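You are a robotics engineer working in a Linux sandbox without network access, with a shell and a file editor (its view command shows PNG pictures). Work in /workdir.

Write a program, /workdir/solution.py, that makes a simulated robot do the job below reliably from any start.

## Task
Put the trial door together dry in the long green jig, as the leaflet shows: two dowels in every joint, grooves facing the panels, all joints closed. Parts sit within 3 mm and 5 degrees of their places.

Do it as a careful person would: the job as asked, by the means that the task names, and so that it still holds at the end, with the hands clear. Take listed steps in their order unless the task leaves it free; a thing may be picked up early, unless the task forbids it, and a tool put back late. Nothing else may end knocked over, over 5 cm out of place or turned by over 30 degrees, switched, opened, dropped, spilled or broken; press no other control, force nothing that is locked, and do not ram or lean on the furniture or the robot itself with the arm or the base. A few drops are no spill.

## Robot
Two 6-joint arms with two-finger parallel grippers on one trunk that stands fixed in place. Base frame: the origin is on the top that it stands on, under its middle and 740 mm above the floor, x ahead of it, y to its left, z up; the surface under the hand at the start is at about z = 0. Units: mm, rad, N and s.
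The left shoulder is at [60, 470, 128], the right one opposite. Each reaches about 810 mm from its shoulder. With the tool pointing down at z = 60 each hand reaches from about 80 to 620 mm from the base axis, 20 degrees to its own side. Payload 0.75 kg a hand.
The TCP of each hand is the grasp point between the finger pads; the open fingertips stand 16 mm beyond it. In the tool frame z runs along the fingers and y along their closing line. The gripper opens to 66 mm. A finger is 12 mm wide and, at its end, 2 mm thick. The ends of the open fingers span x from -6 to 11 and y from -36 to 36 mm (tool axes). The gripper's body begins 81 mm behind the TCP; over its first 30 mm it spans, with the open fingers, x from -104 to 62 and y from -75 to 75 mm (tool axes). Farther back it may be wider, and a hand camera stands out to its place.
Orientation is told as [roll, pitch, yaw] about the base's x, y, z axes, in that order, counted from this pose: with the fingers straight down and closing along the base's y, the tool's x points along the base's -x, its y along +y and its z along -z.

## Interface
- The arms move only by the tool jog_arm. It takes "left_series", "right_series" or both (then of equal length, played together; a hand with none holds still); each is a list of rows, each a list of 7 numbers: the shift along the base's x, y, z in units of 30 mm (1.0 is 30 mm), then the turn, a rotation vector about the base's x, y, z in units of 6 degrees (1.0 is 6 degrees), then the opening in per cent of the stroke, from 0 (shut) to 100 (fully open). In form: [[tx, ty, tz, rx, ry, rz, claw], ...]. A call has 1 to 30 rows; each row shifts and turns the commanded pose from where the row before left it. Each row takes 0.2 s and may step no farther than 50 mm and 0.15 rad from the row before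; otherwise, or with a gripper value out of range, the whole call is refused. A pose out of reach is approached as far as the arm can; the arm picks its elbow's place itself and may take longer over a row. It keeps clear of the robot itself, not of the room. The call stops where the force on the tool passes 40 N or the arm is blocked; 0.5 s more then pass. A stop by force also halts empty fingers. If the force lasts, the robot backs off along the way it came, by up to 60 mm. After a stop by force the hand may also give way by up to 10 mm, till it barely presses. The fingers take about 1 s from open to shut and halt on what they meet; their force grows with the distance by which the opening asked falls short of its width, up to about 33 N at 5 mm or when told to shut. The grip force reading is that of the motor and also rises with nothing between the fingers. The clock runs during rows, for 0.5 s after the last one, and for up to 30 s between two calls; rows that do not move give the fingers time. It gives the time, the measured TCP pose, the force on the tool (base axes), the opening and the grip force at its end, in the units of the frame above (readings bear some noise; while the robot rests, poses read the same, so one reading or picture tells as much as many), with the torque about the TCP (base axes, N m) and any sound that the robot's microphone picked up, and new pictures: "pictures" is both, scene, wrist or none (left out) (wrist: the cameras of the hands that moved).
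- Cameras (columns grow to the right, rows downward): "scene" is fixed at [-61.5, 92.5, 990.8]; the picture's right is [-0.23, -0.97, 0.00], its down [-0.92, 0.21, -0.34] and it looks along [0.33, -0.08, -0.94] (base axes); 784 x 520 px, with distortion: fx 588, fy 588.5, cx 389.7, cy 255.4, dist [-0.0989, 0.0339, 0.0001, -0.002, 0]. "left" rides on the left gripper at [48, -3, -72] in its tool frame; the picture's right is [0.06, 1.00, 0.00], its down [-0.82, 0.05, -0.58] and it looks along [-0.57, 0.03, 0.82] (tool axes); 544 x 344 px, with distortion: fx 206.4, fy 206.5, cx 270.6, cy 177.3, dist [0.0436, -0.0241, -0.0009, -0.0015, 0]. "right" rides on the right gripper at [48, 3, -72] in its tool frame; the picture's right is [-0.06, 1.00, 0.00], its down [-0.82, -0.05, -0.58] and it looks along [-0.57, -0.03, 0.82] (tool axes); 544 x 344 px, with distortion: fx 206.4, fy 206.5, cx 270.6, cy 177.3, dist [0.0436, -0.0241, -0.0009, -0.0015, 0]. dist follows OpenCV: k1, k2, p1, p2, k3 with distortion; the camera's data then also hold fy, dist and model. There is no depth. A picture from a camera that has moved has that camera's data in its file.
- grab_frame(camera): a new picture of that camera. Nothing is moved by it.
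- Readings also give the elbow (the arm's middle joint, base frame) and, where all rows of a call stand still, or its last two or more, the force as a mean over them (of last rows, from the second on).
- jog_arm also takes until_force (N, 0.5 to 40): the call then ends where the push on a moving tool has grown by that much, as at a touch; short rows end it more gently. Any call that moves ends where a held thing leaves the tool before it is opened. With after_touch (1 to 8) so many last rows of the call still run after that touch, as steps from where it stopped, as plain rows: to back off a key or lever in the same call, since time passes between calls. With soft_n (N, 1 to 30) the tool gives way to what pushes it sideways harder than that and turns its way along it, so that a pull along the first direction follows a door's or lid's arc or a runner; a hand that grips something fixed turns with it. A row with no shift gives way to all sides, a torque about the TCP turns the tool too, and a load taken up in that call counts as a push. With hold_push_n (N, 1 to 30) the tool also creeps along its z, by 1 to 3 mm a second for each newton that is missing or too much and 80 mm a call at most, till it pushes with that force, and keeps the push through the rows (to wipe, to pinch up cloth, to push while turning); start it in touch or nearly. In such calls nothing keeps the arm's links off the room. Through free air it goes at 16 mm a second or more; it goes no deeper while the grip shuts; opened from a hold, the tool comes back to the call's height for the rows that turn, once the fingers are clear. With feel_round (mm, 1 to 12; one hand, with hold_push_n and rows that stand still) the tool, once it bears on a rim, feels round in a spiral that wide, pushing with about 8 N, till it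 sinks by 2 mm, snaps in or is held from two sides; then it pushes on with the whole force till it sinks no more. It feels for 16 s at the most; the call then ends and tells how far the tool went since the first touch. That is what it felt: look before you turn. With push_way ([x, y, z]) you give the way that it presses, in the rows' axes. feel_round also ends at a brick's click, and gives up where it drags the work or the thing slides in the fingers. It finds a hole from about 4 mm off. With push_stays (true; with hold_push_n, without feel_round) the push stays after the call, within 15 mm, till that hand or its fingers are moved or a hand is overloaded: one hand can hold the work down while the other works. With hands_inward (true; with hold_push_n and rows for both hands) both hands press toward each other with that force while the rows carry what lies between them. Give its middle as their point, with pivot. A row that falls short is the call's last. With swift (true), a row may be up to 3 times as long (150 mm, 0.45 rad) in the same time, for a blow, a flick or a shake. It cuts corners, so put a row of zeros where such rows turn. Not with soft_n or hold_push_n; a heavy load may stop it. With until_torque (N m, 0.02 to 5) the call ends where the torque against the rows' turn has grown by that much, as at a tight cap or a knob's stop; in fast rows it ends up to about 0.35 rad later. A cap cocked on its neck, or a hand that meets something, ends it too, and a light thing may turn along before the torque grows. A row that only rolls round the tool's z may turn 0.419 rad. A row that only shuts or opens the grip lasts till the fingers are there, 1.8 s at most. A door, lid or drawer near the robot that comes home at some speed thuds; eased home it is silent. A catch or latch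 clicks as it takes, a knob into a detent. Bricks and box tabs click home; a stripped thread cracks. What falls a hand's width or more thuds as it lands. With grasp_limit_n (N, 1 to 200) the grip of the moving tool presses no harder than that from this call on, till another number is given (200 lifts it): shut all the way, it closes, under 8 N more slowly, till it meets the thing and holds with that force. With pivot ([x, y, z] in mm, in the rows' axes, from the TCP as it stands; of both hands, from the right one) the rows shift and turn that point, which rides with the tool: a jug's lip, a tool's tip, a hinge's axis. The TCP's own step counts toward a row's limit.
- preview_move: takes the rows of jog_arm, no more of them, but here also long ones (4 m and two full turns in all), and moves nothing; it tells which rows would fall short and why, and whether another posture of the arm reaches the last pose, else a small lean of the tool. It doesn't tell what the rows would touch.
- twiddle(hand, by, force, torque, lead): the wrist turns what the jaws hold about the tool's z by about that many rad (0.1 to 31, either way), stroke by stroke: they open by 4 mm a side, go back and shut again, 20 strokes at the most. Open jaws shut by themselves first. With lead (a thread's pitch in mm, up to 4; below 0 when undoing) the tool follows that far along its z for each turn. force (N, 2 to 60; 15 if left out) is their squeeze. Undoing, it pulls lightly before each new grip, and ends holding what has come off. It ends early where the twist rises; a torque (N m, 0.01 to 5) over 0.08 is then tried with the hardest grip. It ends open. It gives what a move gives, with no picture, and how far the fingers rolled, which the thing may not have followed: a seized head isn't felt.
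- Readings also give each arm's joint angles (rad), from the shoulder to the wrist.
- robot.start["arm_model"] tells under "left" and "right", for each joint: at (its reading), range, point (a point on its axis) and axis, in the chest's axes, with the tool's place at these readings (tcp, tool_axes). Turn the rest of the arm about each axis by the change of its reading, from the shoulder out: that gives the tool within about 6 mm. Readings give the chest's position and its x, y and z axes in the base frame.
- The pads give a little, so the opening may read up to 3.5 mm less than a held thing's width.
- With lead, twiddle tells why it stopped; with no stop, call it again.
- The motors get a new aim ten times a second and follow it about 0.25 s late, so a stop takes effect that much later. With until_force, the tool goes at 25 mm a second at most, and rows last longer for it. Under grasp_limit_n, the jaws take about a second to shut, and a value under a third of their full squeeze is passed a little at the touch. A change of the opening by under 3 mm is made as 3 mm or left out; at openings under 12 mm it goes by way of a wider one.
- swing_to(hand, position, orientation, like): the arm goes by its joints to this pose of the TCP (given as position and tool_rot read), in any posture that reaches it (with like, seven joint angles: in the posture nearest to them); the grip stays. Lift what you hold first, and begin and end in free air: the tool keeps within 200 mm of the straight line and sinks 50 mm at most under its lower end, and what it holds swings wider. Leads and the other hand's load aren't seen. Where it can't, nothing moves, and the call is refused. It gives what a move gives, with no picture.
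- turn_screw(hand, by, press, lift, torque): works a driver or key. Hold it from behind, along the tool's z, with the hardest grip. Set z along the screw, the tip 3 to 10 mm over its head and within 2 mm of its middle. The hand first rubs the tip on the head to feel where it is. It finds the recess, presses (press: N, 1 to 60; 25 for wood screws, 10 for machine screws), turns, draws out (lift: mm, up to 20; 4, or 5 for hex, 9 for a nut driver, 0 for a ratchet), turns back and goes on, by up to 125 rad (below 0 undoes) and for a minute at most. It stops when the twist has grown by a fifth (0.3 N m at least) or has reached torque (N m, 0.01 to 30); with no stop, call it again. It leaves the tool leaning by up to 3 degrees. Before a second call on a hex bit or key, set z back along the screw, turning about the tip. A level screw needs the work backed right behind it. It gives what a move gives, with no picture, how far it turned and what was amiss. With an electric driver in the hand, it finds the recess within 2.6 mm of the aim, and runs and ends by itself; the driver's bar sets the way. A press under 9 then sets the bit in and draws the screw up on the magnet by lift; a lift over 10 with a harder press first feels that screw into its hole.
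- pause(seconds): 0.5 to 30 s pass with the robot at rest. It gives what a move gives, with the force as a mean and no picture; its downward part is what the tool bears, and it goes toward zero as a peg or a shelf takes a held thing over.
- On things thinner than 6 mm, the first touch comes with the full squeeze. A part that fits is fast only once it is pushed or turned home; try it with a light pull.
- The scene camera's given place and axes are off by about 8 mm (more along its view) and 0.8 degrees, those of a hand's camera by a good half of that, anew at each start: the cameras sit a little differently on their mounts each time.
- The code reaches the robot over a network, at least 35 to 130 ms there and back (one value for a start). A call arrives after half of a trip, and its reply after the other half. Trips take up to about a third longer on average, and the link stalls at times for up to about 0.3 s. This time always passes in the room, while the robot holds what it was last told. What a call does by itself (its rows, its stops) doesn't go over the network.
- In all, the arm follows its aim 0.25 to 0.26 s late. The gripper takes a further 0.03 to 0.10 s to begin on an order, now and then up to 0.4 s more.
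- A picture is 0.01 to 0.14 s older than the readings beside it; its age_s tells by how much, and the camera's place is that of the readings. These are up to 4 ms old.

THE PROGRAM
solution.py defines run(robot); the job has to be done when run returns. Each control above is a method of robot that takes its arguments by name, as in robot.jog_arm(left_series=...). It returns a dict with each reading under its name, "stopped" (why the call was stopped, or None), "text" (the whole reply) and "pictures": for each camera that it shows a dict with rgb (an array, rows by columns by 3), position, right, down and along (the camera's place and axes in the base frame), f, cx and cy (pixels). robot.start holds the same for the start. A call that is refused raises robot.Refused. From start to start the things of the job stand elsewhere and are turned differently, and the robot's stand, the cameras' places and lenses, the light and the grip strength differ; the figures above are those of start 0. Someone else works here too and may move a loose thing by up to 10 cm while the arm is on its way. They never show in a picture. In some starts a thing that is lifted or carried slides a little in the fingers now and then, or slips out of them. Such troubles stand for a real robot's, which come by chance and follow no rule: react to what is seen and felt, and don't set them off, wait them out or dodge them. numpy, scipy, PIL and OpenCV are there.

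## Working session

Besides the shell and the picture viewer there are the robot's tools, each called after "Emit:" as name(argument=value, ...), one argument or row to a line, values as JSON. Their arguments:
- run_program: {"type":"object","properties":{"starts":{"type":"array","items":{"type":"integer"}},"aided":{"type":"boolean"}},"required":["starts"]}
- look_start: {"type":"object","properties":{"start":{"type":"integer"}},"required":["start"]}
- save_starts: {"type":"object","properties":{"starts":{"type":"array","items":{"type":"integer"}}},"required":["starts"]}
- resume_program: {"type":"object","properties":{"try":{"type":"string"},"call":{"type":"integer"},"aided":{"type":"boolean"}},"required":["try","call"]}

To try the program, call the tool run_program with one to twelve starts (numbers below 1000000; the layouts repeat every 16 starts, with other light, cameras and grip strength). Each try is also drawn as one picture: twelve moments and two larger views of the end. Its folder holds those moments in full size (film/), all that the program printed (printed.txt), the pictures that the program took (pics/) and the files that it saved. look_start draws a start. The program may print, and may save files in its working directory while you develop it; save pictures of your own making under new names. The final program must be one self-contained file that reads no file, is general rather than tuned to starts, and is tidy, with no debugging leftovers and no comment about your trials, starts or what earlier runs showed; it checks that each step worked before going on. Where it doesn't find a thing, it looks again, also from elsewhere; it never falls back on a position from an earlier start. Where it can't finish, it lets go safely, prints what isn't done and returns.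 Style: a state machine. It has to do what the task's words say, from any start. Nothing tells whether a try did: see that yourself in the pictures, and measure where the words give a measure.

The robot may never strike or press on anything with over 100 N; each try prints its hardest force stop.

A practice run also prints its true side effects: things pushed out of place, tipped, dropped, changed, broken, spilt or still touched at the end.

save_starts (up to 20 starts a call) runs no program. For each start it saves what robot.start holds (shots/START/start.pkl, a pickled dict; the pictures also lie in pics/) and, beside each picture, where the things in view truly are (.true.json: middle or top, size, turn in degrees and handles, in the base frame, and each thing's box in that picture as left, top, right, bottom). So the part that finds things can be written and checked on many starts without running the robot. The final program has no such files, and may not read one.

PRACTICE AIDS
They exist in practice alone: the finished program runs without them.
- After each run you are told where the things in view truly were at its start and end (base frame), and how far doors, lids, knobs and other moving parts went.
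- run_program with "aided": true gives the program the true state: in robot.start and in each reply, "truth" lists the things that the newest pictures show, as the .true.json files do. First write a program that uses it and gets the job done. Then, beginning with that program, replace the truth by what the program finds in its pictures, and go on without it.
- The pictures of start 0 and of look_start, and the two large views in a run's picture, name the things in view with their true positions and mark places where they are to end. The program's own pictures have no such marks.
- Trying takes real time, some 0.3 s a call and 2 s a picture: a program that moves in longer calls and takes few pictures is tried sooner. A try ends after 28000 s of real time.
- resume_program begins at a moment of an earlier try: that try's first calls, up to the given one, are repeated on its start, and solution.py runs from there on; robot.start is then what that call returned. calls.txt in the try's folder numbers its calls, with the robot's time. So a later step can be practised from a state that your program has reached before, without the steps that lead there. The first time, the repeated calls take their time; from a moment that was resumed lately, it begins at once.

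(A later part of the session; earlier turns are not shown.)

```bash
cd /workdir && sed -n 1,480p src/f_job.py
```

```text
# ----------------------------------------------------------------------------------- the job

HOME = {"left": pose((350, 460, 300), pointing(-45)), "right": pose((340, -540, 300), pointing(60))}
SLIDE_HEIGHT = {STILE: 27.0, MUNTIN: 27.0, PANEL: 36.0}  # at which a part passes over the dowels to its neighbour
GRIP_DEPTHS = {DOWEL: (11,), LOWER_RAIL: (13,), UPPER_RAIL: (20, 16, 12), FALLEN_RAIL: (9,)}
APPROACH = 13.0  # the gap up to which a part is carried before it is aimed by sight
ENGAGED = 3.3  # how far aside from its seat a part may be with the panel still in the groove
LEEWAYS = {LOWER_RAIL: (0.8, 0.8, 1.5), DOWEL: (0.4, 0.4, 1.5), STILE: (0.5, 0.5, 1.5), MUNTIN: (0.5, 0.5, 1.5),
           PANEL: (0.9, 1.5, 3), UPPER_RAIL: (0.4, 0.4, 1.5)}  # within which a part is aimed before it is lowered

# How far a part is likely to shift and turn, in its own axes: in the fingers between two looks, and off its seat.
HELD_PLAY = np.array([0.003, 0.12, 0.2, 0.003, 1e-4, 1e-4])
RACKED_PLAY = (0.2, 0.2, 0.3, 0.005, 0.005, 1e-4)
SEATED_PLAY = {LOWER_RAIL: (0.2, 0.5, 0.05, 1e-4, 1e-4, 3e-4), DOWEL: (0.1, 0.1, 0.5, 0.01, 0.01, 1e-4),
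               STILE: (0.15, 0.15, 0.25, 0.005, 0.008, 0.004), MUNTIN: (0.15, 0.15, 0.25, 0.005, 0.008, 0.004),
               PANEL: (0.3, 1, 0.4, 0.003, 0.008, 0.003), UPPER_RAIL: (1.2, 0.6, 0.8, 0.004, 0.008, 0.004)}

# The state that mends it when a state goes wrong, and how often a state is entered for one piece at the most.
REMEDIES = {"take_stock": "survey", "choose": "search", "reach": "search", "grasp": "let_go", "hoist": "carry",
            "slide": "back_off", "zip": "back_off", "poise": "back_off", "lower": "lift", "push": "lift",
            "press": "revisit", "check": "regrip", "regrip": "let_go"}
ENDINGS = {"give_up": "withdraw", "withdraw": "retire", "retire": "report"}
PATIENCE = {"zip": 12, "back_off": 12, "poise": 30, "lower": 30, "lift": 30, "check": 14}

# Where the left hand looks round from, counted from the jig's middle, with heading and tilt.  The right mirrors it.
OUTLOOKS = (((-40, 170, 260), 0, 0), ((60, 290, 290), -90, 0), ((-10, 170, 270), 50, 0), ((-80, 130, 140), 0, 20),
            ((-30, 150, 120), -70, 0), ((0, 170, 200), -90, 30), ((110, 190, 260), -20, 0))

# How a hand watches a point of the door, the best first: distance, swing toward the front, slant, and the fingers' dip.
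VIEWS = tuple(sorted(product((180, 210, 250, 300, 360), (45, 33, 57, 22, 70, 12), (72, 60, 82, 48), (12, 21, 34)),
                     key=lambda view: np.abs(np.subtract(view, (0, 45, 72, 0))) @ (1, 2, 2, 3)))
FRONT_VIEWS = (*product((150, 180), (57, 70, 45), (48, 36), (34, 21)), *VIEWS)


class Tipped(Trouble):
    """The door leans on the side of the jig's slot."""


class Piece:
    """A place in the door: what goes there, on which piece it sits and where, and which hand puts it there."""

    def __init__(self, name, shape, hand, support, seat, sideways=0):
        self.name, self.shape, self.hand, self.support, self.seat = name, shape, hand, support, seat
        self.sideways = sideways  # it is slid in from its own +y (1) or -y (-1), so that groove and panel meet
        self.body = self.grip = None
        self.entry = {LOWER_RAIL: JIG_TOP - JIG_FLOOR, PANEL: GROOVE_DEEP, UPPER_RAIL: DOWEL_LONG - UPRIGHT_BORE,
                      DOWEL: support and support.shape.size[2] - seat[2, 3]}.get(shape, DOWEL_LONG - RAIL_BORE)

    def dowel_in(self, *shapes):
        return self.shape is DOWEL and self.support.shape in shapes


def next_aim(misses, spread):
    """The offset from its seat at which a part is likeliest to enter, after it has not at these."""
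    offsets = np.mgrid[-16:17, -16:17, -8:9].reshape(3, -1).T * np.divide(spread, 4)
    odds = (1 + norm(offsets / spread, axis=1) ** 2 / 3) ** -2.5
    for miss in misses:
        odds *= 1 - 0.85 * np.exp(-norm(offsets - miss, axis=1) ** 2 / 1.5)
    return offsets[odds.argmax()]


def grip_at(hand, offset, height, tilt):
    """The tool's pose in a part's axes when it grips so far toward the hand's own side, and is tilted that way."""
    return pose((0, offset * SIDE[hand], height), pointing(-90 * SIDE[hand], tilt)) @ pose(-FINGERTIP)


def steepest(hand, point):
    """The steepest pose, with the fingers closing through the door, in which a hand's fingertips reach a point."""
    poses = [pose(point) @ grip_at(hand, 0, 0, tilt) for tilt in range(0, 69, 3)]
    return next((T for T in poses if inverse(hand, T)[2] > 50 * DEG), poses[-1])


def leaflet(jig, offset):
    """The pieces in the leaflet's order.  Where that is free, it suits a jig that stands so far to the left."""
    rail = Piece("bottom rail", LOWER_RAIL, "left", jig, pose(JIG_FLOOR * Z))
    groove = RAIL_HIGH - GROOVE_DEEP
    filling = [Piece("right stile", STILE, "left", rail, pose((0, JOINTS[2], RAIL_HIGH))),
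               Piece("right panel", PANEL, "right", rail, pose((0, JOINTS[2] / 2, groove))),
               Piece("muntin", MUNTIN, "left", rail, pose((0, JOINTS[1], RAIL_HIGH))),
               Piece("left panel", PANEL, "right", rail, pose((0, JOINTS[0] / 2, groove))),
               Piece("left stile", STILE, "left", rail, pose((0, JOINTS[0], RAIL_HIGH)) @ HALF_TURN)]
    lower, upper = [], []
    for upright in filling[::-2]:
        for y in sorted(upright.seat[1, 3] + HOLES, key=lambda y: abs(offset + y)):
            bore, hand = pose((0, y, RAIL_HIGH)), "left" if offset + y > 0 else "right"
            lower.append(Piece("dowel under the " + upright.name, DOWEL, hand, rail, raised(bore, -RAIL_BORE)))
            upper.append(Piece("dowel in the " + upright.name, DOWEL, hand, upright,
                               inv(upright.seat) @ raised(bore, UPRIGHT_LONG - UPRIGHT_BORE)))
    top = Piece("top rail", UPPER_RAIL, "right", rail, pose((RAIL_HIGH + UPRIGHT_LONG) * Z))
    way = -1 if offset > 25 else 1
    for piece in filling[::way][1:]:
        piece.sideways = way * round(piece.seat[1, 1])
    return [rail, *lower, *filling[::way], *upper, top]


class Job:
    """The state machine.  Each state is a method that returns the name of the next one."""

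    def __init__(self, robot):
        self.rig = Rig(robot)
        self.world = self.rig.world
        self.state, self.trouble, self.visits = "survey", None, Counter()
        self.todo, self.done, self.misses, self.pictures = [], [], [], []
        self.watched, self.hoisted = {}, dict(HOME)
        self.jig = self.rack = self.piece = self.part = self.source = self.hand = None

    def run(self):
        while self.state:
            self.visits[self.state] += 1
            if self.visits[self.state] > PATIENCE.get(self.state, 7):
                self.state = "give_up"
            if self.state != 'take_stock': save(self, '%s %s t=%.0f' % (self.state, self.piece and self.piece.name, self.rig.reply['time_s']))
            try:
                self.state = getattr(self, self.state)()
            except (Trouble, self.rig.robot.Refused) as trouble:
                log('TROUBLE', self.state, trouble)
                self.state, self.trouble = ENDINGS.get(self.state) or self.remedy(trouble), str(trouble)

    def remedy(self, trouble):
        if self.holding() and not self.pinched():
            return "let_go"
        return "straighten" if isinstance(trouble, Tipped) else REMEDIES.get(self.state, self.state)

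    # -- looking

    def outlooks(self, hand):
        """The poses to look round from; each time that they are used again they differ."""
        middle, side = self.world.place(self.jig)[:3, 3] * (1, 1, 0), SIDE[hand]
        again = (0, 1, -1)[(self.visits["survey"] + self.visits["search"] - 1) % 3]
        return [pose(middle + (x + 15 * again, y * side, z), pointing((heading + 10 * again) * side, tilt))
                for (x, y, z), heading, tilt in OUTLOOKS]

    def look(self, cameras, seated=()):
        """Takes pictures, and fits the jig, the rack and these seated bodies to them."""
        pictures = [self.rig.picture(camera) for camera in cameras]
        for body in (self.jig, self.rack):
            body.share = agreement(self.world, pictures, body)
        for body in seated:
            self.refit(pictures, body)
        log('  look', np.round([b.share for b in (self.jig, self.rack, *seated)], 2))
        if seated and abs(self.lean()) > 16:
            raise Tipped("the door has tipped in the jig")
        return pictures

    def refit(self, pictures, body):
        """Fits a seated body, which may have been pushed a little."""
        spread, steady = np.divide(SEATED_PLAY[body.shape], 4), body.shape in (LOWER_RAIL, DOWEL)
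        if body is not self.part and not steady:
            spread *= (1, 1, 0, 1, 1, 0.3) if body.shape is PANEL else (1, 0, 0, 0.1, 1, 0.1)
        body.share = track(self.world, pictures, body, spread, steady=steady)

    def watch(self, hand, target, other_poses, views=VIEWS):
        """Puts a hand's camera where it sees a point from the front, out of the other arm's way."""
        world, side = self.world, SIDE[hand]
        space = Space(self.rig, hand, other_poses=[world.tool(OTHER[hand]), *other_poses], opening=66.0)
        last, there = self.watched.get((hand, views), (np.inf, None))
        if norm(target - last) < 30 and span(world.tool(hand), there) < 15 and space.room(there) > 10:
            return
        for distance, swing, slant, dip in views:
            heading = (swing - 90) * side
            sight, axes = pointing(heading, slant)[:, 2] * distance, pointing(heading, slant - dip)
            T = pose(target - sight - axes @ world.mount[hand].value[:3, 3], axes)
            if space.room(T, 5) > 20 and world.cast(target - sight, sight[None])[0][0] > 1 - 45 / distance:
                log('  watch', hand, distance, swing, slant, dip)
                self.rig.arms[hand].opening, self.watched[hand, views] = 66.0, (target, T)
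                return self.rig.travel(hand, T)
        raise Trouble("there is no place to watch from")

    def make_way(self, hand, poses):
        """Sends the other arm home if it is in the way of these poses."""
        other = OTHER[hand]
        space = Space(self.rig, other, floor=0.0, ignore=self.world.bodies, other_poses=poses)
        if space.room(self.world.tool(other)) < 15:
            self.rig.travel(other, HOME[other])

    # -- the piece in hand

    def seat(self, piece=None):
        piece = piece or self.piece
        return self.world.place(piece.support.body) @ piece.seat

    def ajar(self, aside, height, angle):
        """The part's pose so far aside from its seat and over it, with its top leaning away from its neighbour."""
        side = self.piece.sideways
        return self.seat() @ pose((0, side * aside, height)) @ turn(-angle * side * X, self.lip())

    def mouth(self):
        """The seat that the part is aimed at.  An upright's top is kept free; the top rail follows the uprights."""
        if self.piece.shape is not UPPER_RAIL:
            return self.ajar(0, 0.5, 1.5 * DEG) if self.piece.shape in UPRIGHTS else self.seat()
        leans = [apply(self.world.place(p.body) - self.seat(p), UPRIGHT_LONG * Z)
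                 for p in self.done if p.shape in UPRIGHTS]
        return pose(np.median(leans, 0) * (1, 1, 0)) @ self.seat()

    def hover(self, gap):
        """The part's pose at a gap from where it first meets the door."""
        if self.piece.sideways:
            return self.ajar(gap + 4, SLIDE_HEIGHT[self.piece.shape] + 2, 3.5 * DEG)
        return self.ajar(0, self.piece.entry + gap, 0)

    def poised(self):
        """The pose from which the shoulder alone lowers the part to where it is likeliest to enter the door."""
        piece, way = self.piece, self.rig.effects(self.hand, self.in_tool())[:, 1]
        gap = np.clip(self.height() - piece.entry, 4, 5.5)
        sunk, half = 3.5 if piece.dowel_in(LOWER_RAIL) else 0.5, piece.shape.size[1] / 2
        guided = piece.sideways and piece.shape is not PANEL
        x, y, ends = next_aim(self.misses, (0.6, 1.3, 0.1) if guided else (1, 1, half / 250))
        aim = shifted(self.mouth(), np.array([x, y, piece.entry - sunk, 0, 0, ends / half]))
        aim = shifted(aim, way / way[2] * (gap + sunk))
        play = np.array([0, 2, 0, DEG, 0, 0]) * (piece.shape is PANEL)  # a panel is left as the groove holds it
        return shifted(aim, np.clip(difference(self.world.place(self.part), aim), -play, play))

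    def lip(self):
        """The point of the part that first meets the door."""
        return -self.piece.sideways * self.piece.shape.size[1] / 2 * Y

    def in_tool(self, point=(0, 0, 0)):
        return apply(self.part.place.value, point)

    def pinch(self):
        """The point of the part that lies between the fingers."""
        return apply(inv(self.world.place(self.part)) @ self.world.tool(self.hand), FINGERTIP - 7 * Z) * (0, 1, 1)

    def neighbours(self):
        """The seated bodies round the present piece's place, from the bottom up."""
        piece = self.piece
        return [p.body for p in self.done if p is not piece and (p.shape, piece.shape) != (DOWEL, DOWEL)
                and abs((inv(self.seat()) @ self.seat(p))[1, 3]) < (p.shape.size[1] + piece.shape.size[1]) / 2 + 20]

    def miss(self, goal, point=(0, 0, 0)):
        """By how much a point of the part, and its axes, are off a pose, in the jig's axes."""
        off = difference(self.world.place(self.part) @ pose(point), goal @ pose(point))
        return (off.reshape(2, 3) @ self.world.place(self.jig)[:3, :3]).ravel()

    def height(self):
        return self.miss(self.seat())[2]

    def aside(self, height=0.0):
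        """How far the part's leading edge, at a height on it, is short of its place at its neighbour."""
        return self.piece.sideways * apply(inv(self.seat()) @ self.world.place(self.part), height * Z)[1]

    def plumb(self):
        """The part's pose if it stood as high as it does in a door that is plumb."""
        support = self.piece.support
        return raised(self.seat(support) @ self.piece.seat if support.support else self.seat(), self.height())

    def standing(self):
        """The pieces that stand on the bottom rail, but for the dowels."""
        return [p for p in (*self.done, self.piece)
                if p.shape not in (LOWER_RAIL, DOWEL) and p.body and p.body.bearer not in SIDE]

    def lean(self):
        """How far the door's top has been seen off the jig's middle."""
        tops = [apply(self.world.place(p.body), p.shape.size[2] * Z) for p in self.standing() if p.body.share > 0.6]
        return max((apply(inv(self.world.place(self.jig)), top)[0] for top in tops), key=abs, default=0.0)

    def assume_seated(self, tilt=0.0):
        """Takes the finished pieces to be on their seats, in a door that is tilted by so much."""
        for piece in self.done:
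            place = piece.seat @ turn(tilt * (piece.shape is LOWER_RAIL) * Y)
            self.world.put(piece.body, piece.support.body, place, SEATED_PLAY[piece.shape])

    def holding(self):
        return self.part is not None and self.part.bearer == self.hand

    def pinched(self):
        return abs(self.rig.width(self.hand) - self.piece.shape.size[0] + 1) < 2.2

    def tool_for(self, place):
        return place @ inv(self.part.place.value)

    def look_at_door(self):
        """Fits the seated part and its neighbours, from both hands."""
        self.look([OTHER[self.hand], self.hand], [*self.neighbours(), self.part])
        log('  look door', round(self.part.share, 2)); save(self)

    def look_at_load(self, slack=1.0, alone=False):
        """Fits the held part, which may have slid in the fingers."""
        if not self.pinched():
            raise Trouble("the part has left the hand")
        pictures = self.look([self.hand]) if alone else self.look([OTHER[self.hand], self.hand], self.neighbours())
        steady = self.piece.shape is DOWEL and not self.misses  # it is too light to slide by itself
        play = HELD_PLAY * (0.5 if steady else slack)
        self.part.share = track(self.world, pictures, self.part, play, self.pinch(), steady)
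        log('  look load', round(self.part.share, 2)); save(self)
        if self.piece.shape is UPPER_RAIL: log('  tops', [apply(self.world.place(p.body) - self.seat(p), UPRIGHT_LONG * Z) for p in self.done if p.shape in (STILE, MUNTIN)])

    def nudge(self, goal, point, limits):
        """Moves the part unseen till it should be within limits of a pose.  Tells whether it has stuck."""
        stalls = 0
        for attempt in range(8):
            if stalls == 2 or (np.abs(self.miss(goal(), point)) < np.multiply(limits, 1 + 0.06 * attempt)).all():
                break
            before = self.world.place(self.part)
            self.rig.nudge(self.hand, self.tool_for(goal()), self.in_tool(point), limits)
            stalls = stalls + 1 if norm(self.miss(before, point) / limits) < 0.15 else 0
            log('   nudge', fd(self.miss(goal(), point)))
        return stalls == 2

    def settle(self, goal, point, leeway):
        """Moves the part till it is seen near a pose, which is reckoned anew after each look."""
        _, long, high = self.piece.shape.size
        limits = np.r_[leeway, np.minimum((min(3 / long, 2.5 / high), 2.5 / high, 1.1 / long), 0.025)]
        for attempt in range(5):
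            stuck = self.nudge(goal, point, limits)
            self.look_at_load()
            log('  align', fd(self.miss(goal(), point)))
            if (np.abs(self.miss(goal(), point)) < limits * (1.2 + 0.15 * attempt)).all():
                return
            if stuck and attempt:
                break
        if norm(self.miss(goal(), point)[:2]) > 2.5:
            raise Trouble("the part cannot be brought into line")

    def close_on(self, place):
        """Grips the part, taking it to be at this place."""
        rig, world, hand = self.rig, self.world, self.hand
        rig.bring(hand, place @ self.piece.grip, FINGERTIP, (0.8, 0.8, 1))
        rig.jaws(hand, 0.0)
        log('  width', rig.width(hand), rig.reply[hand + '_gripper_force'])
        if not self.pinched():
            raise Trouble("the fingers did not close on the part")
        held, pinch = inv(world.tool(hand)) @ world.place(self.part), self.pinch()
        held = turn(np.cross(held[:3, 0], Y * np.sign(held[1, 0])), apply(held, pinch)) @ held
        held[1, 3] -= apply(held, pinch)[1]
        doubt = 0.9 if self.piece.shape is DOWEL else 0.4
        world.put(self.part, hand, held, (0.3, doubt, doubt, 0.01, 0.01, 0.008), pinch)

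    def grip_top(self):
        """Closes the fingers on the seated part's top, where it would be if the part stood plumb."""
        self.attend()
        top, place = self.piece.shape.size[2] * Z, self.plumb()
        axes, lean = self.overhead(self.hand)[:3, :3], self.miss(place, top)[0]
        self.piece.grip = inv(place) @ pose(apply(place, top - 12 * Z), axes) @ pose(-FINGERTIP)
        self.rig.jaws(self.hand, min(self.piece.shape.size[0] + 20 + 2 * abs(lean), 66))
        self.rig.go(self.hand, raised(place @ self.piece.grip, 20), step=10)
        self.close_on(place)

    def choose_grip(self, hand, sources):
        """One of the part's poses, and a pose of the tool in its axes that suits it there and at its seat."""
        shape = self.piece.shape
        heights = 9 * (shape in UPRIGHTS), SLIDE_HEIGHT.get(shape, 0)
        places = self.hover(APPROACH), *(self.ajar(0, height, 0) for height in heights)
        space = Space(self.rig, hand, 1.0, [self.part], [HOME[OTHER[hand]]], shape.size[0] + 16)
        facing = HALF_TURN if self.seat()[0, 0] < 0 else np.eye(4)
        depths = GRIP_DEPTHS.get(shape, (28, 24, 20, 16, 12))
        offsets = [y for y in (0, 5, -5, 9, 15, 30, 40, 46) if abs(y) < max(shape.size[1] / 2 - 11, 1)]
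        best, least = (None, None), np.inf
        for depth, offset, tilt in product(depths, offsets, range(0, 63, 3)):
            cost = tilt + abs(offset) - depth
            grip = facing @ grip_at(hand, offset, shape.size[2] - depth, tilt)
            if cost >= least or (shape.distance(apply(grip, HAND_BALLS[:, :3])) < HAND_BALLS[:, 3] + 3).any():
                continue
            bend = min(inverse(hand, place @ grip)[2] for place in places) / DEG
            cost += 4 * max((50 if self.piece.sideways else 46) - bend, 0)
            later = min(space.room(place @ grip, 7) for place in places)
            for source in sources:
                room = min(later, *(space.room(raised(source @ grip, up), 4) for up in (0, 25, 50)))
                if room > -1 and cost + 7 * max(5 - room, 0) < least:
                    best, least = (source, grip), cost + 7 * max(5 - room, 0)
                    log('  grip', hand, depth, offset, tilt, round(room, 1), round(inverse(hand, places[0] @ grip)[2] / DEG))
        return best

    # -- states

    def survey(self):
        """Finds the jig and the rack, and learns the arms' errors while the hands look round."""
        rig, world = self.rig, self.world
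        for hand in SIDE:
            if world.tool(hand)[2, 3] < 280:
                rig.play({hand: [raised(rig.arms[hand].aim, up) for up in (20, 40, 60)]})
            rig.swing(hand, inverse(hand, HOME[hand]))
        pictures, world.bodies = [rig.picture(camera) for camera in ("scene", *SIDE)], []
        for shape, doubt in ((JIG, 5), (RACK, 30)):
            spread = (10, doubt, 3, 0.003, 0.003, 0.05)
            if not find_standing(world, pictures[:self.visits["survey"]], [shape], 1, spread):
                raise Trouble("the jig or the dowel rack is not seen")
        self.jig, self.rack = fixed = list(world.bodies)
        for body in fixed:
            if world.place(body)[0, 0] < 0:
                world.turn_about(body)
        place, self.rack.shape = world.place(self.jig), FULL_RACK
        world.put(self.rack, self.jig, inv(place) @ world.place(self.rack), (2, 10, 2, 0.003, 0.003, 0.01))
        world.put(self.jig, None, raised(place, -place[2, 3]), (18, 18, 2, 0.003, 0.003, 0.02))
        for outlooks in zip(*map(self.outlooks, SIDE)):
            rig.follow({hand: rig.line(hand, [outlook]) for hand, outlook in zip(SIDE, outlooks)})
            pictures += [rig.picture(hand) for hand in SIDE]
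        for views in (pictures[3::2], pictures[4::2]):
            world.see_fingers(views[0])
            score = calibrate(world, [world.mask(view) for view in views], fixed)
            log('calibrated', round(score, 2))
            if score < 0.55:
                raise Trouble("a hand's camera does not find the jig")
        eye = world.scene.value[:3, 3]
        sights = [unit(T[:3, 3] - eye) for T in (place, world.place(self.jig))]
        world.scene.value = turn(np.cross(*sights), eye) @ world.scene.value
        world.fade(world.scene, 0.0, np.diag(np.square([8, 8, 14, 0.012, 0.012, 0.012])))
        self.pictures = [world.mask(picture) for picture in pictures if picture.told[2, 3] > 300]

        def shift_rack(count):  # the row of dowels also fits a place or two along
            self.rack.place.value = self.rack.place.value @ pose(count * RACK_PITCH * Y)
            return agreement(world, self.pictures[1:], self.rack, need=np.inf)

        note('rack', world.best_of(shift_rack, range(-2, 3)))
        note('scene', calibrate(world, pictures[:1], fixed))
        rig.take(rig.reply)
        return "take_stock"

    def take_stock(self):
        """Finds the parts, and tells the rails apart by their bores and the uprights by their grooves."""
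        rig, world, pictures = self.rig, self.world, self.pictures
        rails = find_standing(world, pictures, [UPPER_RAIL, LOWER_RAIL], 2)
        uprights = find_standing(world, pictures, [ANY_UPRIGHT], 3)
        panels = find_standing(world, pictures, [PANEL], 2)
        if len(rails + uprights + panels) < 7:
            raise Trouble("not all parts are seen")
        floor = RAIL_HIGH - GROOVE_DEEP
        bores = [min(shade(world, pictures, rail, [(0, y + d, floor) for d in HOLES], 8 * Y) for y in JOINTS)
                 for rail in rails]
        rails[int(np.argmin(bores))].shape = LOWER_RAIL
        rig.take(rig.reply)
        top = np.mean([apply(world.place(body), UPRIGHT_LONG * Z) for body in uprights], 0)
        for place, heading, tilt in (((0, -45, 50), 60, 0), ((0, 10, 50), -90, 25)):
            rig.travel("left", pose(top + place, pointing(heading, tilt)))
            pictures.append(rig.picture("left"))
            world.observe(pictures[-1], self.jig)
        world.bodies = [body for body in world.bodies if body not in uprights]
        uprights = find_standing(world, pictures, [ANY_UPRIGHT], 3)
        if len(uprights) < 3:
            raise Trouble("not all uprights are seen")
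        ends = np.array([[shade(world, pictures, body, [(0, y, UPRIGHT_LONG - z) for z in range(10, 100, 10)], 4.5 * X)
                          for y in (WIDE / 2, -WIDE / 2)] for body in uprights])
        log('bores', np.round(bores, 2), 'ends', np.round(ends, 2).tolist())
        for body, (ahead, behind) in zip(uprights, ends):
            body.shape = MUNTIN if max(ahead, behind) == ends.max(1).min() else STILE
            if behind < ahead:
                world.turn_about(body)
        rig.take(rig.reply)
        log('jig', fmt(world.place(self.jig)), [world.errors[h][0].value / DEG for h in SIDE])
        log('\n'.join('%s %s' % (b.shape.size, fmt(inv(world.place(self.jig)) @ world.place(b))) for b in world.bodies[1:]))
        self.rack.shape, self.pictures = RACK, []
        for y, *_ in FULL_RACK.pegs:
            world.add(DOWEL, pose((0, y, RACK_FLOOR)), RACKED_PLAY, self.rack)
        jig = Piece("jig", JIG, None, None, np.eye(4))
        jig.body = self.jig
        self.visits, self.todo = Counter(), leaflet(jig, world.place(self.jig)[1, 3])
        return "choose"

    def choose(self):
        """Picks the next piece, a part for it, and the way to grip that part."""
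        world = self.world
        if not self.todo:
            return "retire"
        self.piece = piece = self.todo[0]
        self.part, self.hand = piece.body, piece.hand
        if piece.body:
            return "revisit"
        spare = [b for b in world.bodies if b.shape is piece.shape and b.bearer in (None, self.rack)]
        if not spare:
            return "search"
        column = 1 if piece.shape is STILE else 3  # a stile is chosen by its groove's way, the rest by their side
        self.part = max(spare, key=lambda body: world.place(body)[1, column] * self.seat()[1, column])
        self.source = source = world.place(self.part)
        sources = [source] + [source @ HALF_TURN] * (piece.shape is not STILE)
        for hand in (piece.hand, OTHER[piece.hand]):
            source, piece.grip = self.choose_grip(hand, sources)
            if source is not None:
                if source is not sources[0]:
                    world.turn_about(self.part)
                self.source, self.hand, piece.hand = source, hand, hand
                return "reach"
        raise Trouble("there is no way to grip the part")

    def reach(self):
        """Brings the open hand over the part and looks at it from close by."""
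        rig, world, hand, part, grip = self.rig, self.world, self.hand, self.part, self.piece.grip
        self.make_way(hand, [raised(world.place(part) @ grip, up) for up in (0, 60)] + [self.hover(APPROACH) @ grip])
        rig.arms[hand].opening = part.shape.size[0] + 16
        rig.travel(hand, raised(world.place(part) @ grip, 45))
```

```bash
cd /workdir && sed -n 480,952p src/f_job.py
```

```text
        rig.travel(hand, raised(world.place(part) @ grip, 45))
        play = {DOWEL: (0.01, 0.01, 0.01, 1e-4, 1e-4, 0), PANEL: (0.5, 0.3, 0.3, 0.001, 0.004, 0.004)}
        share = track(world, self.look([hand]), part, play.get(part.shape, (0.3, 0.3, 0.05, 3e-4, 0.001, 0.002)))
        log('  look part', round(share, 2)); save(self)
        if share < 0.55 and part.shape is not DOWEL:
            raise Trouble("the part is not where it was")
        return "grasp"

    def grasp(self):
        self.source = self.world.place(self.part)
        self.close_on(self.source)
        return "hoist"

    def hoist(self):
        """Lifts the part straight out of its holder, and clear of the leaflet."""
        rig, hand = self.rig, self.hand
        start, space = self.world.tool(hand), Space(rig, hand)
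        for up in range(55, 200, 15):
            if space.gaps(raised(start, up))[:len(FIXTURES)].min() > 10 or space.room(raised(start, up + 15)) < -100:
                break
        rig.go(hand, raised(start, 36), step=6)
        self.hoisted[hand] = raised(start, up)
        rig.go(hand, self.hoisted[hand])
        self.look_at_load(2, alone=True)
        log('  held', up, fd(difference(self.piece.grip @ self.part.place.value, np.eye(4))))
        return "carry"

    def carry(self):
        """Takes the part to the door, and the other hand to where it can watch."""
        poses = [self.tool_for(self.hover(APPROACH)), self.tool_for(self.seat()), *self.covering()[1:]]
        self.make_way(self.hand, poses)
        self.rig.travel(self.hand, poses[0])
        self.rig.relax(self.hand)
        sight = -140 * SIDE[self.hand] * Y if self.piece.shape is UPPER_RAIL else self.lip() / 2
        self.watch(OTHER[self.hand], apply(self.hover(0), sight), poses)
        self.look_at_load(2)
        if self.piece.shape is UPPER_RAIL:  # its place along the door shows well only from the front
            self.watch(OTHER[self.hand], apply(self.hover(0), sight), poses, FRONT_VIEWS)
            self.look_at_load()
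        log('  held', fd(difference(self.piece.grip @ self.part.place.value, np.eye(4))))
        if self.piece.shape is FALLEN_RAIL:
            return "offer"
        return "slide" if self.piece.sideways else "poise"

    def slide(self):
        """Slides the part's foot onto its neighbour, swaying till groove and panel meet."""
        self.settle(lambda: self.hover(5), self.lip(), (0.9, 1.5, 1.5))
        self.shove(self.hover(-9), 0.25, 1.6 + self.visits["slide"])
        return "zip" if self.piece.shape is PANEL or self.aside() > 0.8 else "poise"

    def zip(self):
        """Works the part's foot on into the groove, and lets its top follow."""
        rig, hand, shape = self.rig, self.hand, self.piece.shape
        for attempt in range(3):
            foot, top = np.maximum(self.aside() - (5, 2), (-4.5, -1))
            goal = self.ajar(foot, SLIDE_HEIGHT[shape], (top - foot) / 150)
            self.shove(goal, 0.5, 0.8 + attempt + self.visits["zip"])
            if self.aside() < 0.8:
                break
        if self.aside() > ENGAGED:
            raise Trouble("the panel does not find the groove")
        if shape is PANEL:
            rig.sweep(hand, rig.line(hand, [self.tool_for(self.ajar(0, GROOVE_DEEP + 5, 0))], step=1.5), self.in_tool())
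        return "poise"

    def shove(self, goal, step, sway):
        """Moves the part slowly to a pose while its foot sways through the door, and looks how far it has got."""
        path = self.rig.line(self.hand, [self.tool_for(goal)], step)
        self.rig.sweep(self.hand, path, self.in_tool(self.lip()), (min(sway, 5.5), 0), pace=0.5)
        log('  slid blind', fd(self.miss(self.seat(), self.lip())), self.rig.force(self.hand))
        self.look_at_load(3)
        log('  slid', fd(self.miss(self.seat(), self.lip())), 'aside', round(self.aside(), 1), round(self.aside(150), 1))

    def poise(self):
        """Aims the part at its seat."""
        self.settle(self.poised, 0 * Z, LEEWAYS[self.piece.shape])
        return "lower"

    def lower(self):
        """Lowers the part onto the door, and bears on it and rocks it there to make it enter."""
        rig, hand, piece = self.rig, self.hand, self.piece
        rig.sweep(hand, rig.sink(hand, self.in_tool(), self.height() - piece.entry + 3), self.in_tool())
        log('  lower', fd(self.miss(self.seat())), rig.force(hand))
        self.misses.append(self.miss(self.mouth())[[0, 1, 5]] * (1, 1, piece.shape.size[1] / 2))
        for sway, force in (((), 6), ((1.2, 1.2, DEG * (piece.shape is UPPER_RAIL)), 4.5)):
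            rig.sweep(hand, rig.sink(hand, self.in_tool(), 0.5), self.in_tool(), sway, force)
            log('  lower', sway, fd(self.miss(self.seat())), rig.force(hand))
            if self.height() < piece.entry - (0.7 if piece.shape is PANEL else 1.8):
                return "push"
        tight = piece.dowel_in(LOWER_RAIL) or (piece.shape in UPRIGHTS and self.visits["lower"] > 2)
        if piece.shape is PANEL or (tight and self.height() < piece.entry - 0.7):
            return "push"
        raise Trouble("the part does not enter")

    def push(self):
        """Pushes the part on till it sits or its dowels bite, and sees that it has not just slid in the fingers."""
        rig, hand, shape = self.rig, self.hand, self.piece.shape
        if shape is DOWEL:
            rig.sweep(hand, rig.sink(hand, FINGERTIP, 0.5), FINGERTIP, (), 8)
            rig.relax(hand)
            return "release"
        hold = Hold(rig, hand, FINGERTIP, self.tool_for(self.ajar(-(shape is PANEL), 0, 0)))
        for _ in range(7 if shape is LOWER_RAIL else 3):
            before = self.height()
            rig.drive({hand: hold.stroke((0, 1.5), 6 if shape is PANEL else 8)})
            log('  pushed', fd(self.miss(self.seat())), hold.off(), rig.force(hand))
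            if self.height() > before - 1 and norm(hold.off()[:2]) < 1.5:
                break
        rig.relax(hand)
        self.look_at_load(3)
        log('  seen', fd(self.miss(self.seat())))
        if not -3 < self.height() < self.piece.entry - 1.3 or min(self.aside(), self.aside(150)) > ENGAGED:
            raise Trouble("the part does not enter")
        if shape in UPRIGHTS:
            goal = raised(self.seat(), self.height())
            self.nudge(lambda: goal, self.pinch(), (1, 1, 3, 0.05, 0.05, 0.05))
        return "release"

    def release(self):
        rig, hand, piece = self.rig, self.hand, self.piece
        self.lodge(self.height())
        rig.jaws(hand, piece.shape.size[0] + 14)
        way = Z + 0.6 * SIDE[hand] * Y * (piece.shape is not DOWEL)
        rig.go(hand, pose(way * (piece.shape.size[2] + 18 - self.pinch()[2])) @ self.world.tool(hand), step=10)
        return "press" if piece.shape is DOWEL else "check"

    def press(self):
        """Presses the part home: with the palms where the door would rock away, else with the fingertips."""
        if self.piece.shape is UPPER_RAIL:
            touches = self.straddle()
        else:
            self.attend()
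            touches = [self.cover() if self.piece.dowel_in(*UPRIGHTS) else self.touch()]
        peek(self)
        try:
            self.bear_on(touches)
        finally:
            self.lift_off(touches)
        self.lodge(0)
        return "check"

    def lodge(self, height):
        """Takes the part to stand in the door at about this height over its seat."""
        piece = self.piece
        spread = SEATED_PLAY[piece.shape] + np.array([0, 0, 2, 0.005, 0.003, 0]) * (piece.shape is not DOWEL)
        self.world.put(self.part, piece.support.body, raised(piece.seat, max(height, 0)), spread)
        piece.body = self.part

    def overhead(self, hand):
        """The steepest pose in which a hand has its fingertips just over the seated part."""
        return steepest(hand, apply(raised(self.seat(), self.height() + 4), self.piece.shape.size[2] * Z))

    def astride(self, hand, away=0.0):
        """The pose in which a hand's palm lies on an end of the top rail, or is so far away from that end."""
        side, axes = SIDE[hand], self.seat()[:3, :3]
        top = apply(self.world.place(self.part), (0, (RAIL_LONG / 2 + away) * side, RAIL_HIGH + away / 8))
        return pose(top, axes @ pointing(-90 * side, 3 + away / 3)) @ pose(-PALM)

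    def covering(self):
        """For a dowel in an upright: a rib of the palm, and the hand's pose when that has pressed the dowel home."""
        piece, side = self.piece, SIDE[self.hand]
        if not piece.dowel_in(*UPRIGHTS):
            return ()
        upright = self.seat(piece.support)
        top = upright @ piece.seat @ pose(DOWEL_LONG * Z, pointing(-90 * side))
        within_reach = inverse(self.hand, raised(top @ pose(-PALM_RIBS[0]), piece.entry))[2] > 42 * DEG
        rib = PALM_RIBS[0 if within_reach and (top - upright)[1, 3] * side > 0 else 1]
        rib = rib + X * (0, 0, 1.5, -1.5)[self.visits["press"] % 4]
        return rib, top @ pose(-rib)

    def attend(self):
        """Brings the hand that reaches it most steeply over the seated part, and has the other watch."""
        rig, shape = self.rig, self.piece.shape
        goals = {hand: self.overhead(hand) for hand in ([self.hand] if shape is DOWEL else SIDE)}
        self.hand = hand = min(goals, key=lambda hand: np.arccos(-goals[hand][2, 2]) + 10 * DEG * (hand != self.hand))
        if span(self.world.tool(hand), goals[hand]) > 45:
            poses = [raised(goals[hand], 20), raised(goals[hand], -25), *self.covering()[1:]]
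            self.make_way(hand, poses)
            rig.arms[hand].opening = shape.size[0] + 20
            rig.travel(hand, poses[0])
            self.watch(OTHER[hand], apply(self.plumb(), shape.size[2] / 2 * Z), poses)
            self.look_at_door()

    def touch(self):
        """Sets the fingertips on the part; they stand apart on an upright, which would rock away."""
        rig, world, hand, piece = self.rig, self.world, self.hand, self.piece
        dowel, spot, axes = piece.shape is DOWEL, piece.shape.size[2] * Z, self.overhead(hand)[:3, :3]
        top = apply(raised(self.seat(), self.height()) if dowel else world.place(self.part), spot)
        opening, edge = (0.0, 3.5) if dowel else (7.0, 5.0)
        tip = FINGERTIP + X * min(-30 * axes[2, 0], edge)
        rig.jaws(hand, opening)
        way = rig.effects(hand, tip)[:3, 1]
        rig.bring(hand, pose(top + 4 * way / way[2], axes) @ pose(-tip), tip, (0.6, 0.8 if dowel else 1.5, 1.5))
        rig.follow({hand: rig.sink(hand, tip, (apply(world.tool(hand), tip) - top)[2])})
        log('  touch', hand, round(tip[0], 1), rig.width(hand), apply(world.tool(hand), tip) - top)
        return Touch(rig, hand, tip, apply(self.seat(), spot)[2], self.miss(self.seat(), spot)[:2] * (not dowel))

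    def cover(self):
        """Brings the palm over a dowel in an upright.  The fingers flank the upright, which keeps it plumb."""
        rig, hand, entry = self.rig, self.hand, self.piece.entry
        way_out = self.world.tool(hand)
        rig.jaws(hand, 56.0)
        rig.go(hand, raised(self.covering()[1], entry + 3), step=10)
        self.look([hand])
        rib, home = self.covering()
        log('  over', hand, rib[0], apply(self.world.tool(hand) - home, rib), rig.force(hand))
        rig.bring(hand, raised(home, entry), rib, (1, 0.8, 2))
        rig.jaws(hand, THICK + 1)
        log('  touch', hand, rib[0], rig.width(hand), apply(self.world.tool(hand) - home, rib))
        return Hold(rig, hand, rib, home, way_out)

    def straddle(self):
        """Lays both palms on the top rail.  The fingers flank the stiles, which keeps the open joints from buckling."""
        rig, world = self.rig, self.world
        for hand in SIDE:
            rig.arms[hand].opening = 66.0
            rig.travel(hand, self.astride(hand, 85))
        self.look(SIDE, self.neighbours())
        rig.follow({hand: rig.line(hand, [raised(self.astride(hand, away), 7) for away in (30, 0)], 10)
                    for hand in SIDE})
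        for hand in SIDE:
            rig.jaws(hand, THICK + 1)
        peek(self)
        rig.follow({hand: rig.line(hand, [self.astride(hand)], 2) for hand in SIDE})
        log('  touch', 'both', *[(apply(world.tool(h) - self.astride(h), PALM), rig.force(h)) for h in SIDE])
        home = self.seat() @ inv(world.place(self.part))
        return [Hold(rig, hand, PALM, home @ self.astride(hand), self.astride(hand, 85)) for hand in SIDE]

    def bear_on(self, touches):
        """Presses harder and harder, swaying so that no dowel jams, till the part sinks no more near its seat."""
        shape, force, hardest = self.piece.shape, 10, min(25 + 3 * self.visits["press"], 31)
        sway = (0.8, 1.1) if shape is DOWEL else (0, 1.6)
        enough, rounds, creep = (25, 30, 0.2) if shape is UPPER_RAIL else (16, 20, 0.4)
        heights = np.array([touch.off()[2] for touch in touches])
        for _ in range(rounds):
            before, eased = heights, 3 * np.clip(heights.max() - heights - 2.5, 0, 2)
            try:
                self.rig.drive({touch.hand: touch.stroke(sway, force - less) for touch, less in zip(touches, eased)})
            except Trouble:
                hardest = force - 3
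            heights = np.array([touch.off()[2] for touch in touches])
            log('  press', force, np.round(sway, 2), *[(t.hand[0] + ' %s %s') % (t.off(), self.rig.force(t.hand).round()) for t in touches]); peek(self)
            if heights.min() < -3.5 or (heights - before).max() > 4:
                raise Trouble("the fingers have come off the part")
            low, sunk = heights.max() < 3.2, (before - heights).max()
            if low and sunk < creep and force >= min(enough, hardest):
                return
            if force < enough if low else sunk < 4:
                force += 4 if force < 18 else 3
            force = min(force, hardest)
            if shape is UPPER_RAIL:
                sway = (0, 1.6 if low or sunk > 0.7 else min(sway[1] + 0.4, 3.6))
        raise Trouble("the part does not go home")

    def lift_off(self, touches):
        """Eases the press and takes the fingertips off the part without dragging or pulling it."""
        rig, height = self.rig, np.mean([touch.off()[2] for touch in touches])
        if -3.5 < height < self.height() + 4:
            rig.drive({touch.hand: touch.stroke((), 5) for touch in touches})
            self.lodge(height - 1)
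        for touch in touches:
            rig.relax(touch.hand)
            log('  left at', touch.off(), rig.width(touch.hand))
            if touch.way_out is not None:
                rig.jaws(touch.hand, 66.0)
            elif rig.width(touch.hand) > rig.arms[touch.hand].opening + 1:
                rig.jaws(touch.hand, self.piece.shape.size[0] + 4)
        rig.follow({touch.hand: rig.sink(touch.hand, touch.tip, -8) for touch in touches})
        for touch in touches:
            clear = raised(self.world.tool(touch.hand), 12 + max(self.height() - height, 0))
            rig.go(touch.hand, clear if touch.way_out is None else touch.way_out, step=8)

    def revisit(self):
        """Brings both hands back to a piece that is already in the door."""
        if self.piece.shape is not UPPER_RAIL:
            self.attend()
        return "check"

    def check(self):
        """Measures how the part sits, and ticks the piece off if it is home and plumb."""
        piece, shape = self.piece, self.piece.shape
        in_rail = piece.dowel_in(LOWER_RAIL)
        if shape is UPPER_RAIL:
            for hand in (self.hand, OTHER[self.hand]):
                self.watch(hand, apply(self.seat(), 140 * SIDE[hand] * Y), [])
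        if not in_rail:
            self.look_at_door()
        off = self.miss(self.seat(), shape.size[2] * Z)
        log('  RESULT', piece.name, fd(off), round(self.part.share, 2), round(self.lean(), 1))
        if (self.part.share < 0.4 and shape is not DOWEL) or off[2] < -3.5:
            raise Trouble("the part is not seen in its place")
        if off[2] + abs(off[3]) * shape.size[1] / 2 > (3 if shape is PANEL else 1.8):
            self.trouble = "the part is not home"
            if shape in (LOWER_RAIL, PANEL) or (in_rail and abs(off[2] - 10.3) < 1.3):
                raise Trouble(self.trouble)
            return "press"
        if shape in (*UPRIGHTS, UPPER_RAIL) and max(abs(off[:2])) > 1.5 + 0.5 * self.visits["press"]:
            self.trouble = "the part leans"
            return "press"
        self.done.append(self.todo.pop(0))
        self.visits, self.misses = Counter(), []
        rail = self.done[0]
        rail.seat[1, 3] = rail.body.place.value[1, 3]
        self.assume_seated()
        return "choose"

    # -- states that mend

    def lift(self):
        """Lifts the part just off the door, to be aimed anew.  A dowel that takes the rail along had entered."""
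        rig, hand, support = self.rig, self.hand, self.piece.support.body
        rig.relax(hand)
        start, share = self.world.tool(hand), support.share
        rig.go(hand, raised(start, self.piece.entry + 6 - self.height()), step=3)
        self.look_at_load(3)
        if self.piece.dowel_in(LOWER_RAIL) and support.share < 0.6 * share:
            rig.go(hand, start, step=2)
            return "push"
        return "back_off" if self.visits["lift"] % 8 == 0 else "poise"

    def back_off(self):
        """Takes the part off the door the way it came, unless a groove would drag a panel along."""
        if self.piece.sideways and self.aside() < ENGAGED:
            return "zip"
        self.draw_back()
        return "carry"

    def draw_back(self):
        tool, goal = self.world.tool(self.hand), self.tool_for(self.hover(APPROACH))
        self.rig.go(self.hand, raised(tool, goal[2, 3] - tool[2, 3]), goal, step=4)

    def straighten(self):
        """Rights a door that has tipped: a free hand grips its top, where that belongs, and pushes it down."""
        rig, lean, hand = self.rig, self.lean(), OTHER[self.hand] if self.holding() else self.hand
        piece = max(self.standing(), key=lambda piece: (piece.shape is UPPER_RAIL, piece.seat[1, 3] * SIDE[hand]))
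        _, long, high = piece.shape.size
        top = apply(self.seat(piece), (0, 0, high + self.height() * (piece is self.piece)))
        over = steepest(hand, top + (0.8 * lean, (long - WIDE) / 2 * SIDE[hand], 30))
        if self.holding():
            self.draw_back()
        elif self.piece.body:
            self.lodge(self.height())
        self.assume_seated(lean / (RAIL_HIGH + UPRIGHT_LONG))
        rig.jaws(hand, 66.0)
        for arm in (hand, OTHER[hand]):
            laden = arm == self.part.bearer and self.piece.shape is not DOWEL
            rig.travel(arm, self.hoisted[arm] if laden else HOME[arm])
        rig.travel(hand, over)
        hold = Hold(rig, hand, FINGERTIP, pose((-0.8 * lean, 0, -48)) @ over)
        rig.go(hand, raised(over, -48), hold.home, step=3)
        self.assume_seated()
        rig.jaws(hand, 0.0)
        for _ in range(2):
            rig.drive({hand: hold.stroke((1.5, 0), 4)})
        rig.relax(hand)
        rig.jaws(hand, 66.0)
        rig.go(hand, raised(self.world.tool(hand), 45), step=10)
        return "carry" if self.holding() else "revisit"

    def regrip(self):
        """Takes hold again of a part that sits amiss."""
        self.grip_top()
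        return "lift"

    def let_go(self):
        """Opens the hand and draws it back."""
        rig, world, hand, piece = self.rig, self.world, self.hand, self.piece
        if piece.body and self.holding():
            return "release"
        rig.jaws(hand, piece.shape.size[0] + 20)
        rig.go(hand, raised(world.tool(hand), 90 if piece.body and piece.shape is UPPER_RAIL else 45), step=10)
        return "revisit" if piece.body else "search"

    def search(self):
        """Looks for the part anew, from more and more places; a dowel is found by its rack."""
        rig, world, shape, pictures, found = self.rig, self.world, self.piece.shape, [], []
        hole = (inv(world.place(self.rack)) @ self.source)[:3, 3]
        if self.part in world.bodies:
            world.bodies.remove(self.part)
        self.part = self.piece.body = None
        for outlooks in ((0, 1), (2, 6)):
            for hand in SIDE:
                for T in [self.outlooks(hand)[k] for k in outlooks] + [HOME[hand]]:
                    if Space(rig, hand, opening=66.0).room(T) > 20:
                        rig.arms[hand].opening = 66.0
                        rig.travel(hand, T)
                        pictures.append(rig.picture(hand))
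            pictures.append(rig.picture("scene"))
            if shape is not DOWEL:
                found = find_standing(world, pictures, [shape])
            elif track(world, pictures, self.rack, (0.5, 0.2, 0.1, 1e-4, 1e-4, 0.002)) > 0.5:
                found = [world.add(DOWEL, pose(hole), RACKED_PLAY, self.rack)]
            rig.take(rig.reply)
            if found:
                if shape is STILE and world.place(found[0])[:3, 1] @ self.source[:3, 1] < 0:
                    world.turn_about(found[0])
                return "choose"
        if shape in RAILS and find_standing(world, pictures, [FALLEN_RAIL]):
            hand = "left" if world.place(world.bodies[-1])[1, 3] > 0 else "right"
            aloft = inv(world.place(self.jig)) @ pose((200, 80 * SIDE[hand], 240))
            self.todo.insert(0, Piece("fallen rail", FALLEN_RAIL, hand, (self.done + self.todo)[0].support, aloft))
            return "choose"
        raise Trouble("the part cannot be found")

    def offer(self):
        """Holds out a rail that has lain flat, and is gripped by its edges, with its upper edge to the other hand."""
        rig, giver, rail = self.rig, self.hand, self.todo[1]
        front = [(-RAIL_HIGH / 2, y, THICK / 2) for y in range(-120, 121, 10)]
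        grooved = note('groove', shade(self.world, [rig.picture(OTHER[giver])], self.part, front, 4.5 * Z)) < 0.8
        way = -1 if grooved == (rail.shape is LOWER_RAIL) else 1
        rig.travel(OTHER[giver], HOME[OTHER[giver]])
        rig.travel(giver, self.tool_for(self.hover(APPROACH) @ turn(-45 * DEG * way * Y)))
        on_edge = pose((-way * RAIL_HIGH / 2, 0, THICK / 2), rot(90 * DEG * way * Y))
        self.world.put(self.part, giver, self.part.place.value @ on_edge, np.divide(UNSURE, 4))
        self.part.shape, self.source = rail.shape, self.source @ on_edge
        self.piece, self.todo = rail, self.todo[1:]
        self.hand = rail.hand = OTHER[giver]
        rail.grip = grip_at(rail.hand, 20, RAIL_HIGH - 16, 36)
        return "take_over"

    def take_over(self):
        """Takes the rail from the other hand by its faces."""
        rig, world, hand, giver = self.rig, self.world, self.hand, OTHER[self.hand]
        if not self.holding():
            rig.jaws(hand, THICK + 16)
            rig.travel(hand, world.place(self.part) @ raised(self.piece.grip, 45))
            note('offered', track(world, self.look([hand]), self.part, RACKED_PLAY))
            self.close_on(world.place(self.part))
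        rig.jaws(giver, RAIL_HIGH + 16)
        rig.go(giver, world.tool(giver) @ pose(-45 * Z), step=10)
        self.source = self.seat()
        return "carry"

    # -- states that end

    def give_up(self):
        """Takes a part that is still in the hand back to where it came from."""
        if not self.part or self.part.bearer not in SIDE or self.piece.body:
            return "withdraw"
        rig, goal = self.rig, self.tool_for(self.source)
        self.hand = hand = self.part.bearer
        rim = RACK_TOP - RACK_FLOOR if self.part.shape is DOWEL else HOLDER_TOP - HOLDER_FLOOR
        rig.go(hand, raised(self.world.tool(hand), 20), step=5)
        self.make_way(hand, [goal, raised(goal, 60)])
        rig.travel(hand, raised(goal, 50))
        self.look_at_load(2, alone=True)
        self.nudge(lambda: raised(self.source, rim + 4), 0 * Z, (0.6, 0.6, 2, 0.01, 0.01, 0.01))
        path = rig.line(hand, [self.tool_for(raised(self.source, rim - 9))], step=0.3)
        rig.sweep(hand, path, self.in_tool(), (2.5, 2.5), pace=0.7)
        rig.go(hand, self.tool_for(self.source), step=3)
        return "withdraw"

    def withdraw(self):
        if self.holding():
            self.world.put(self.part, None, self.world.place(self.part), UNSURE)
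            self.rig.jaws(self.hand, self.part.shape.size[0] + 16)
            self.rig.go(self.hand, raised(self.world.tool(self.hand), 45), step=10)
        return "retire"

    def retire(self):
        for hand in SIDE:
            self.rig.travel(hand, HOME[hand])
        return "report"

    def report(self):
        if self.done and not self.todo:
            print("The door is together.")
        else:
            print("Not done:", ", ".join(piece.name for piece in self.todo) or "the whole door", f"({self.trouble})")


def run(robot):
    Job(robot).run()
```

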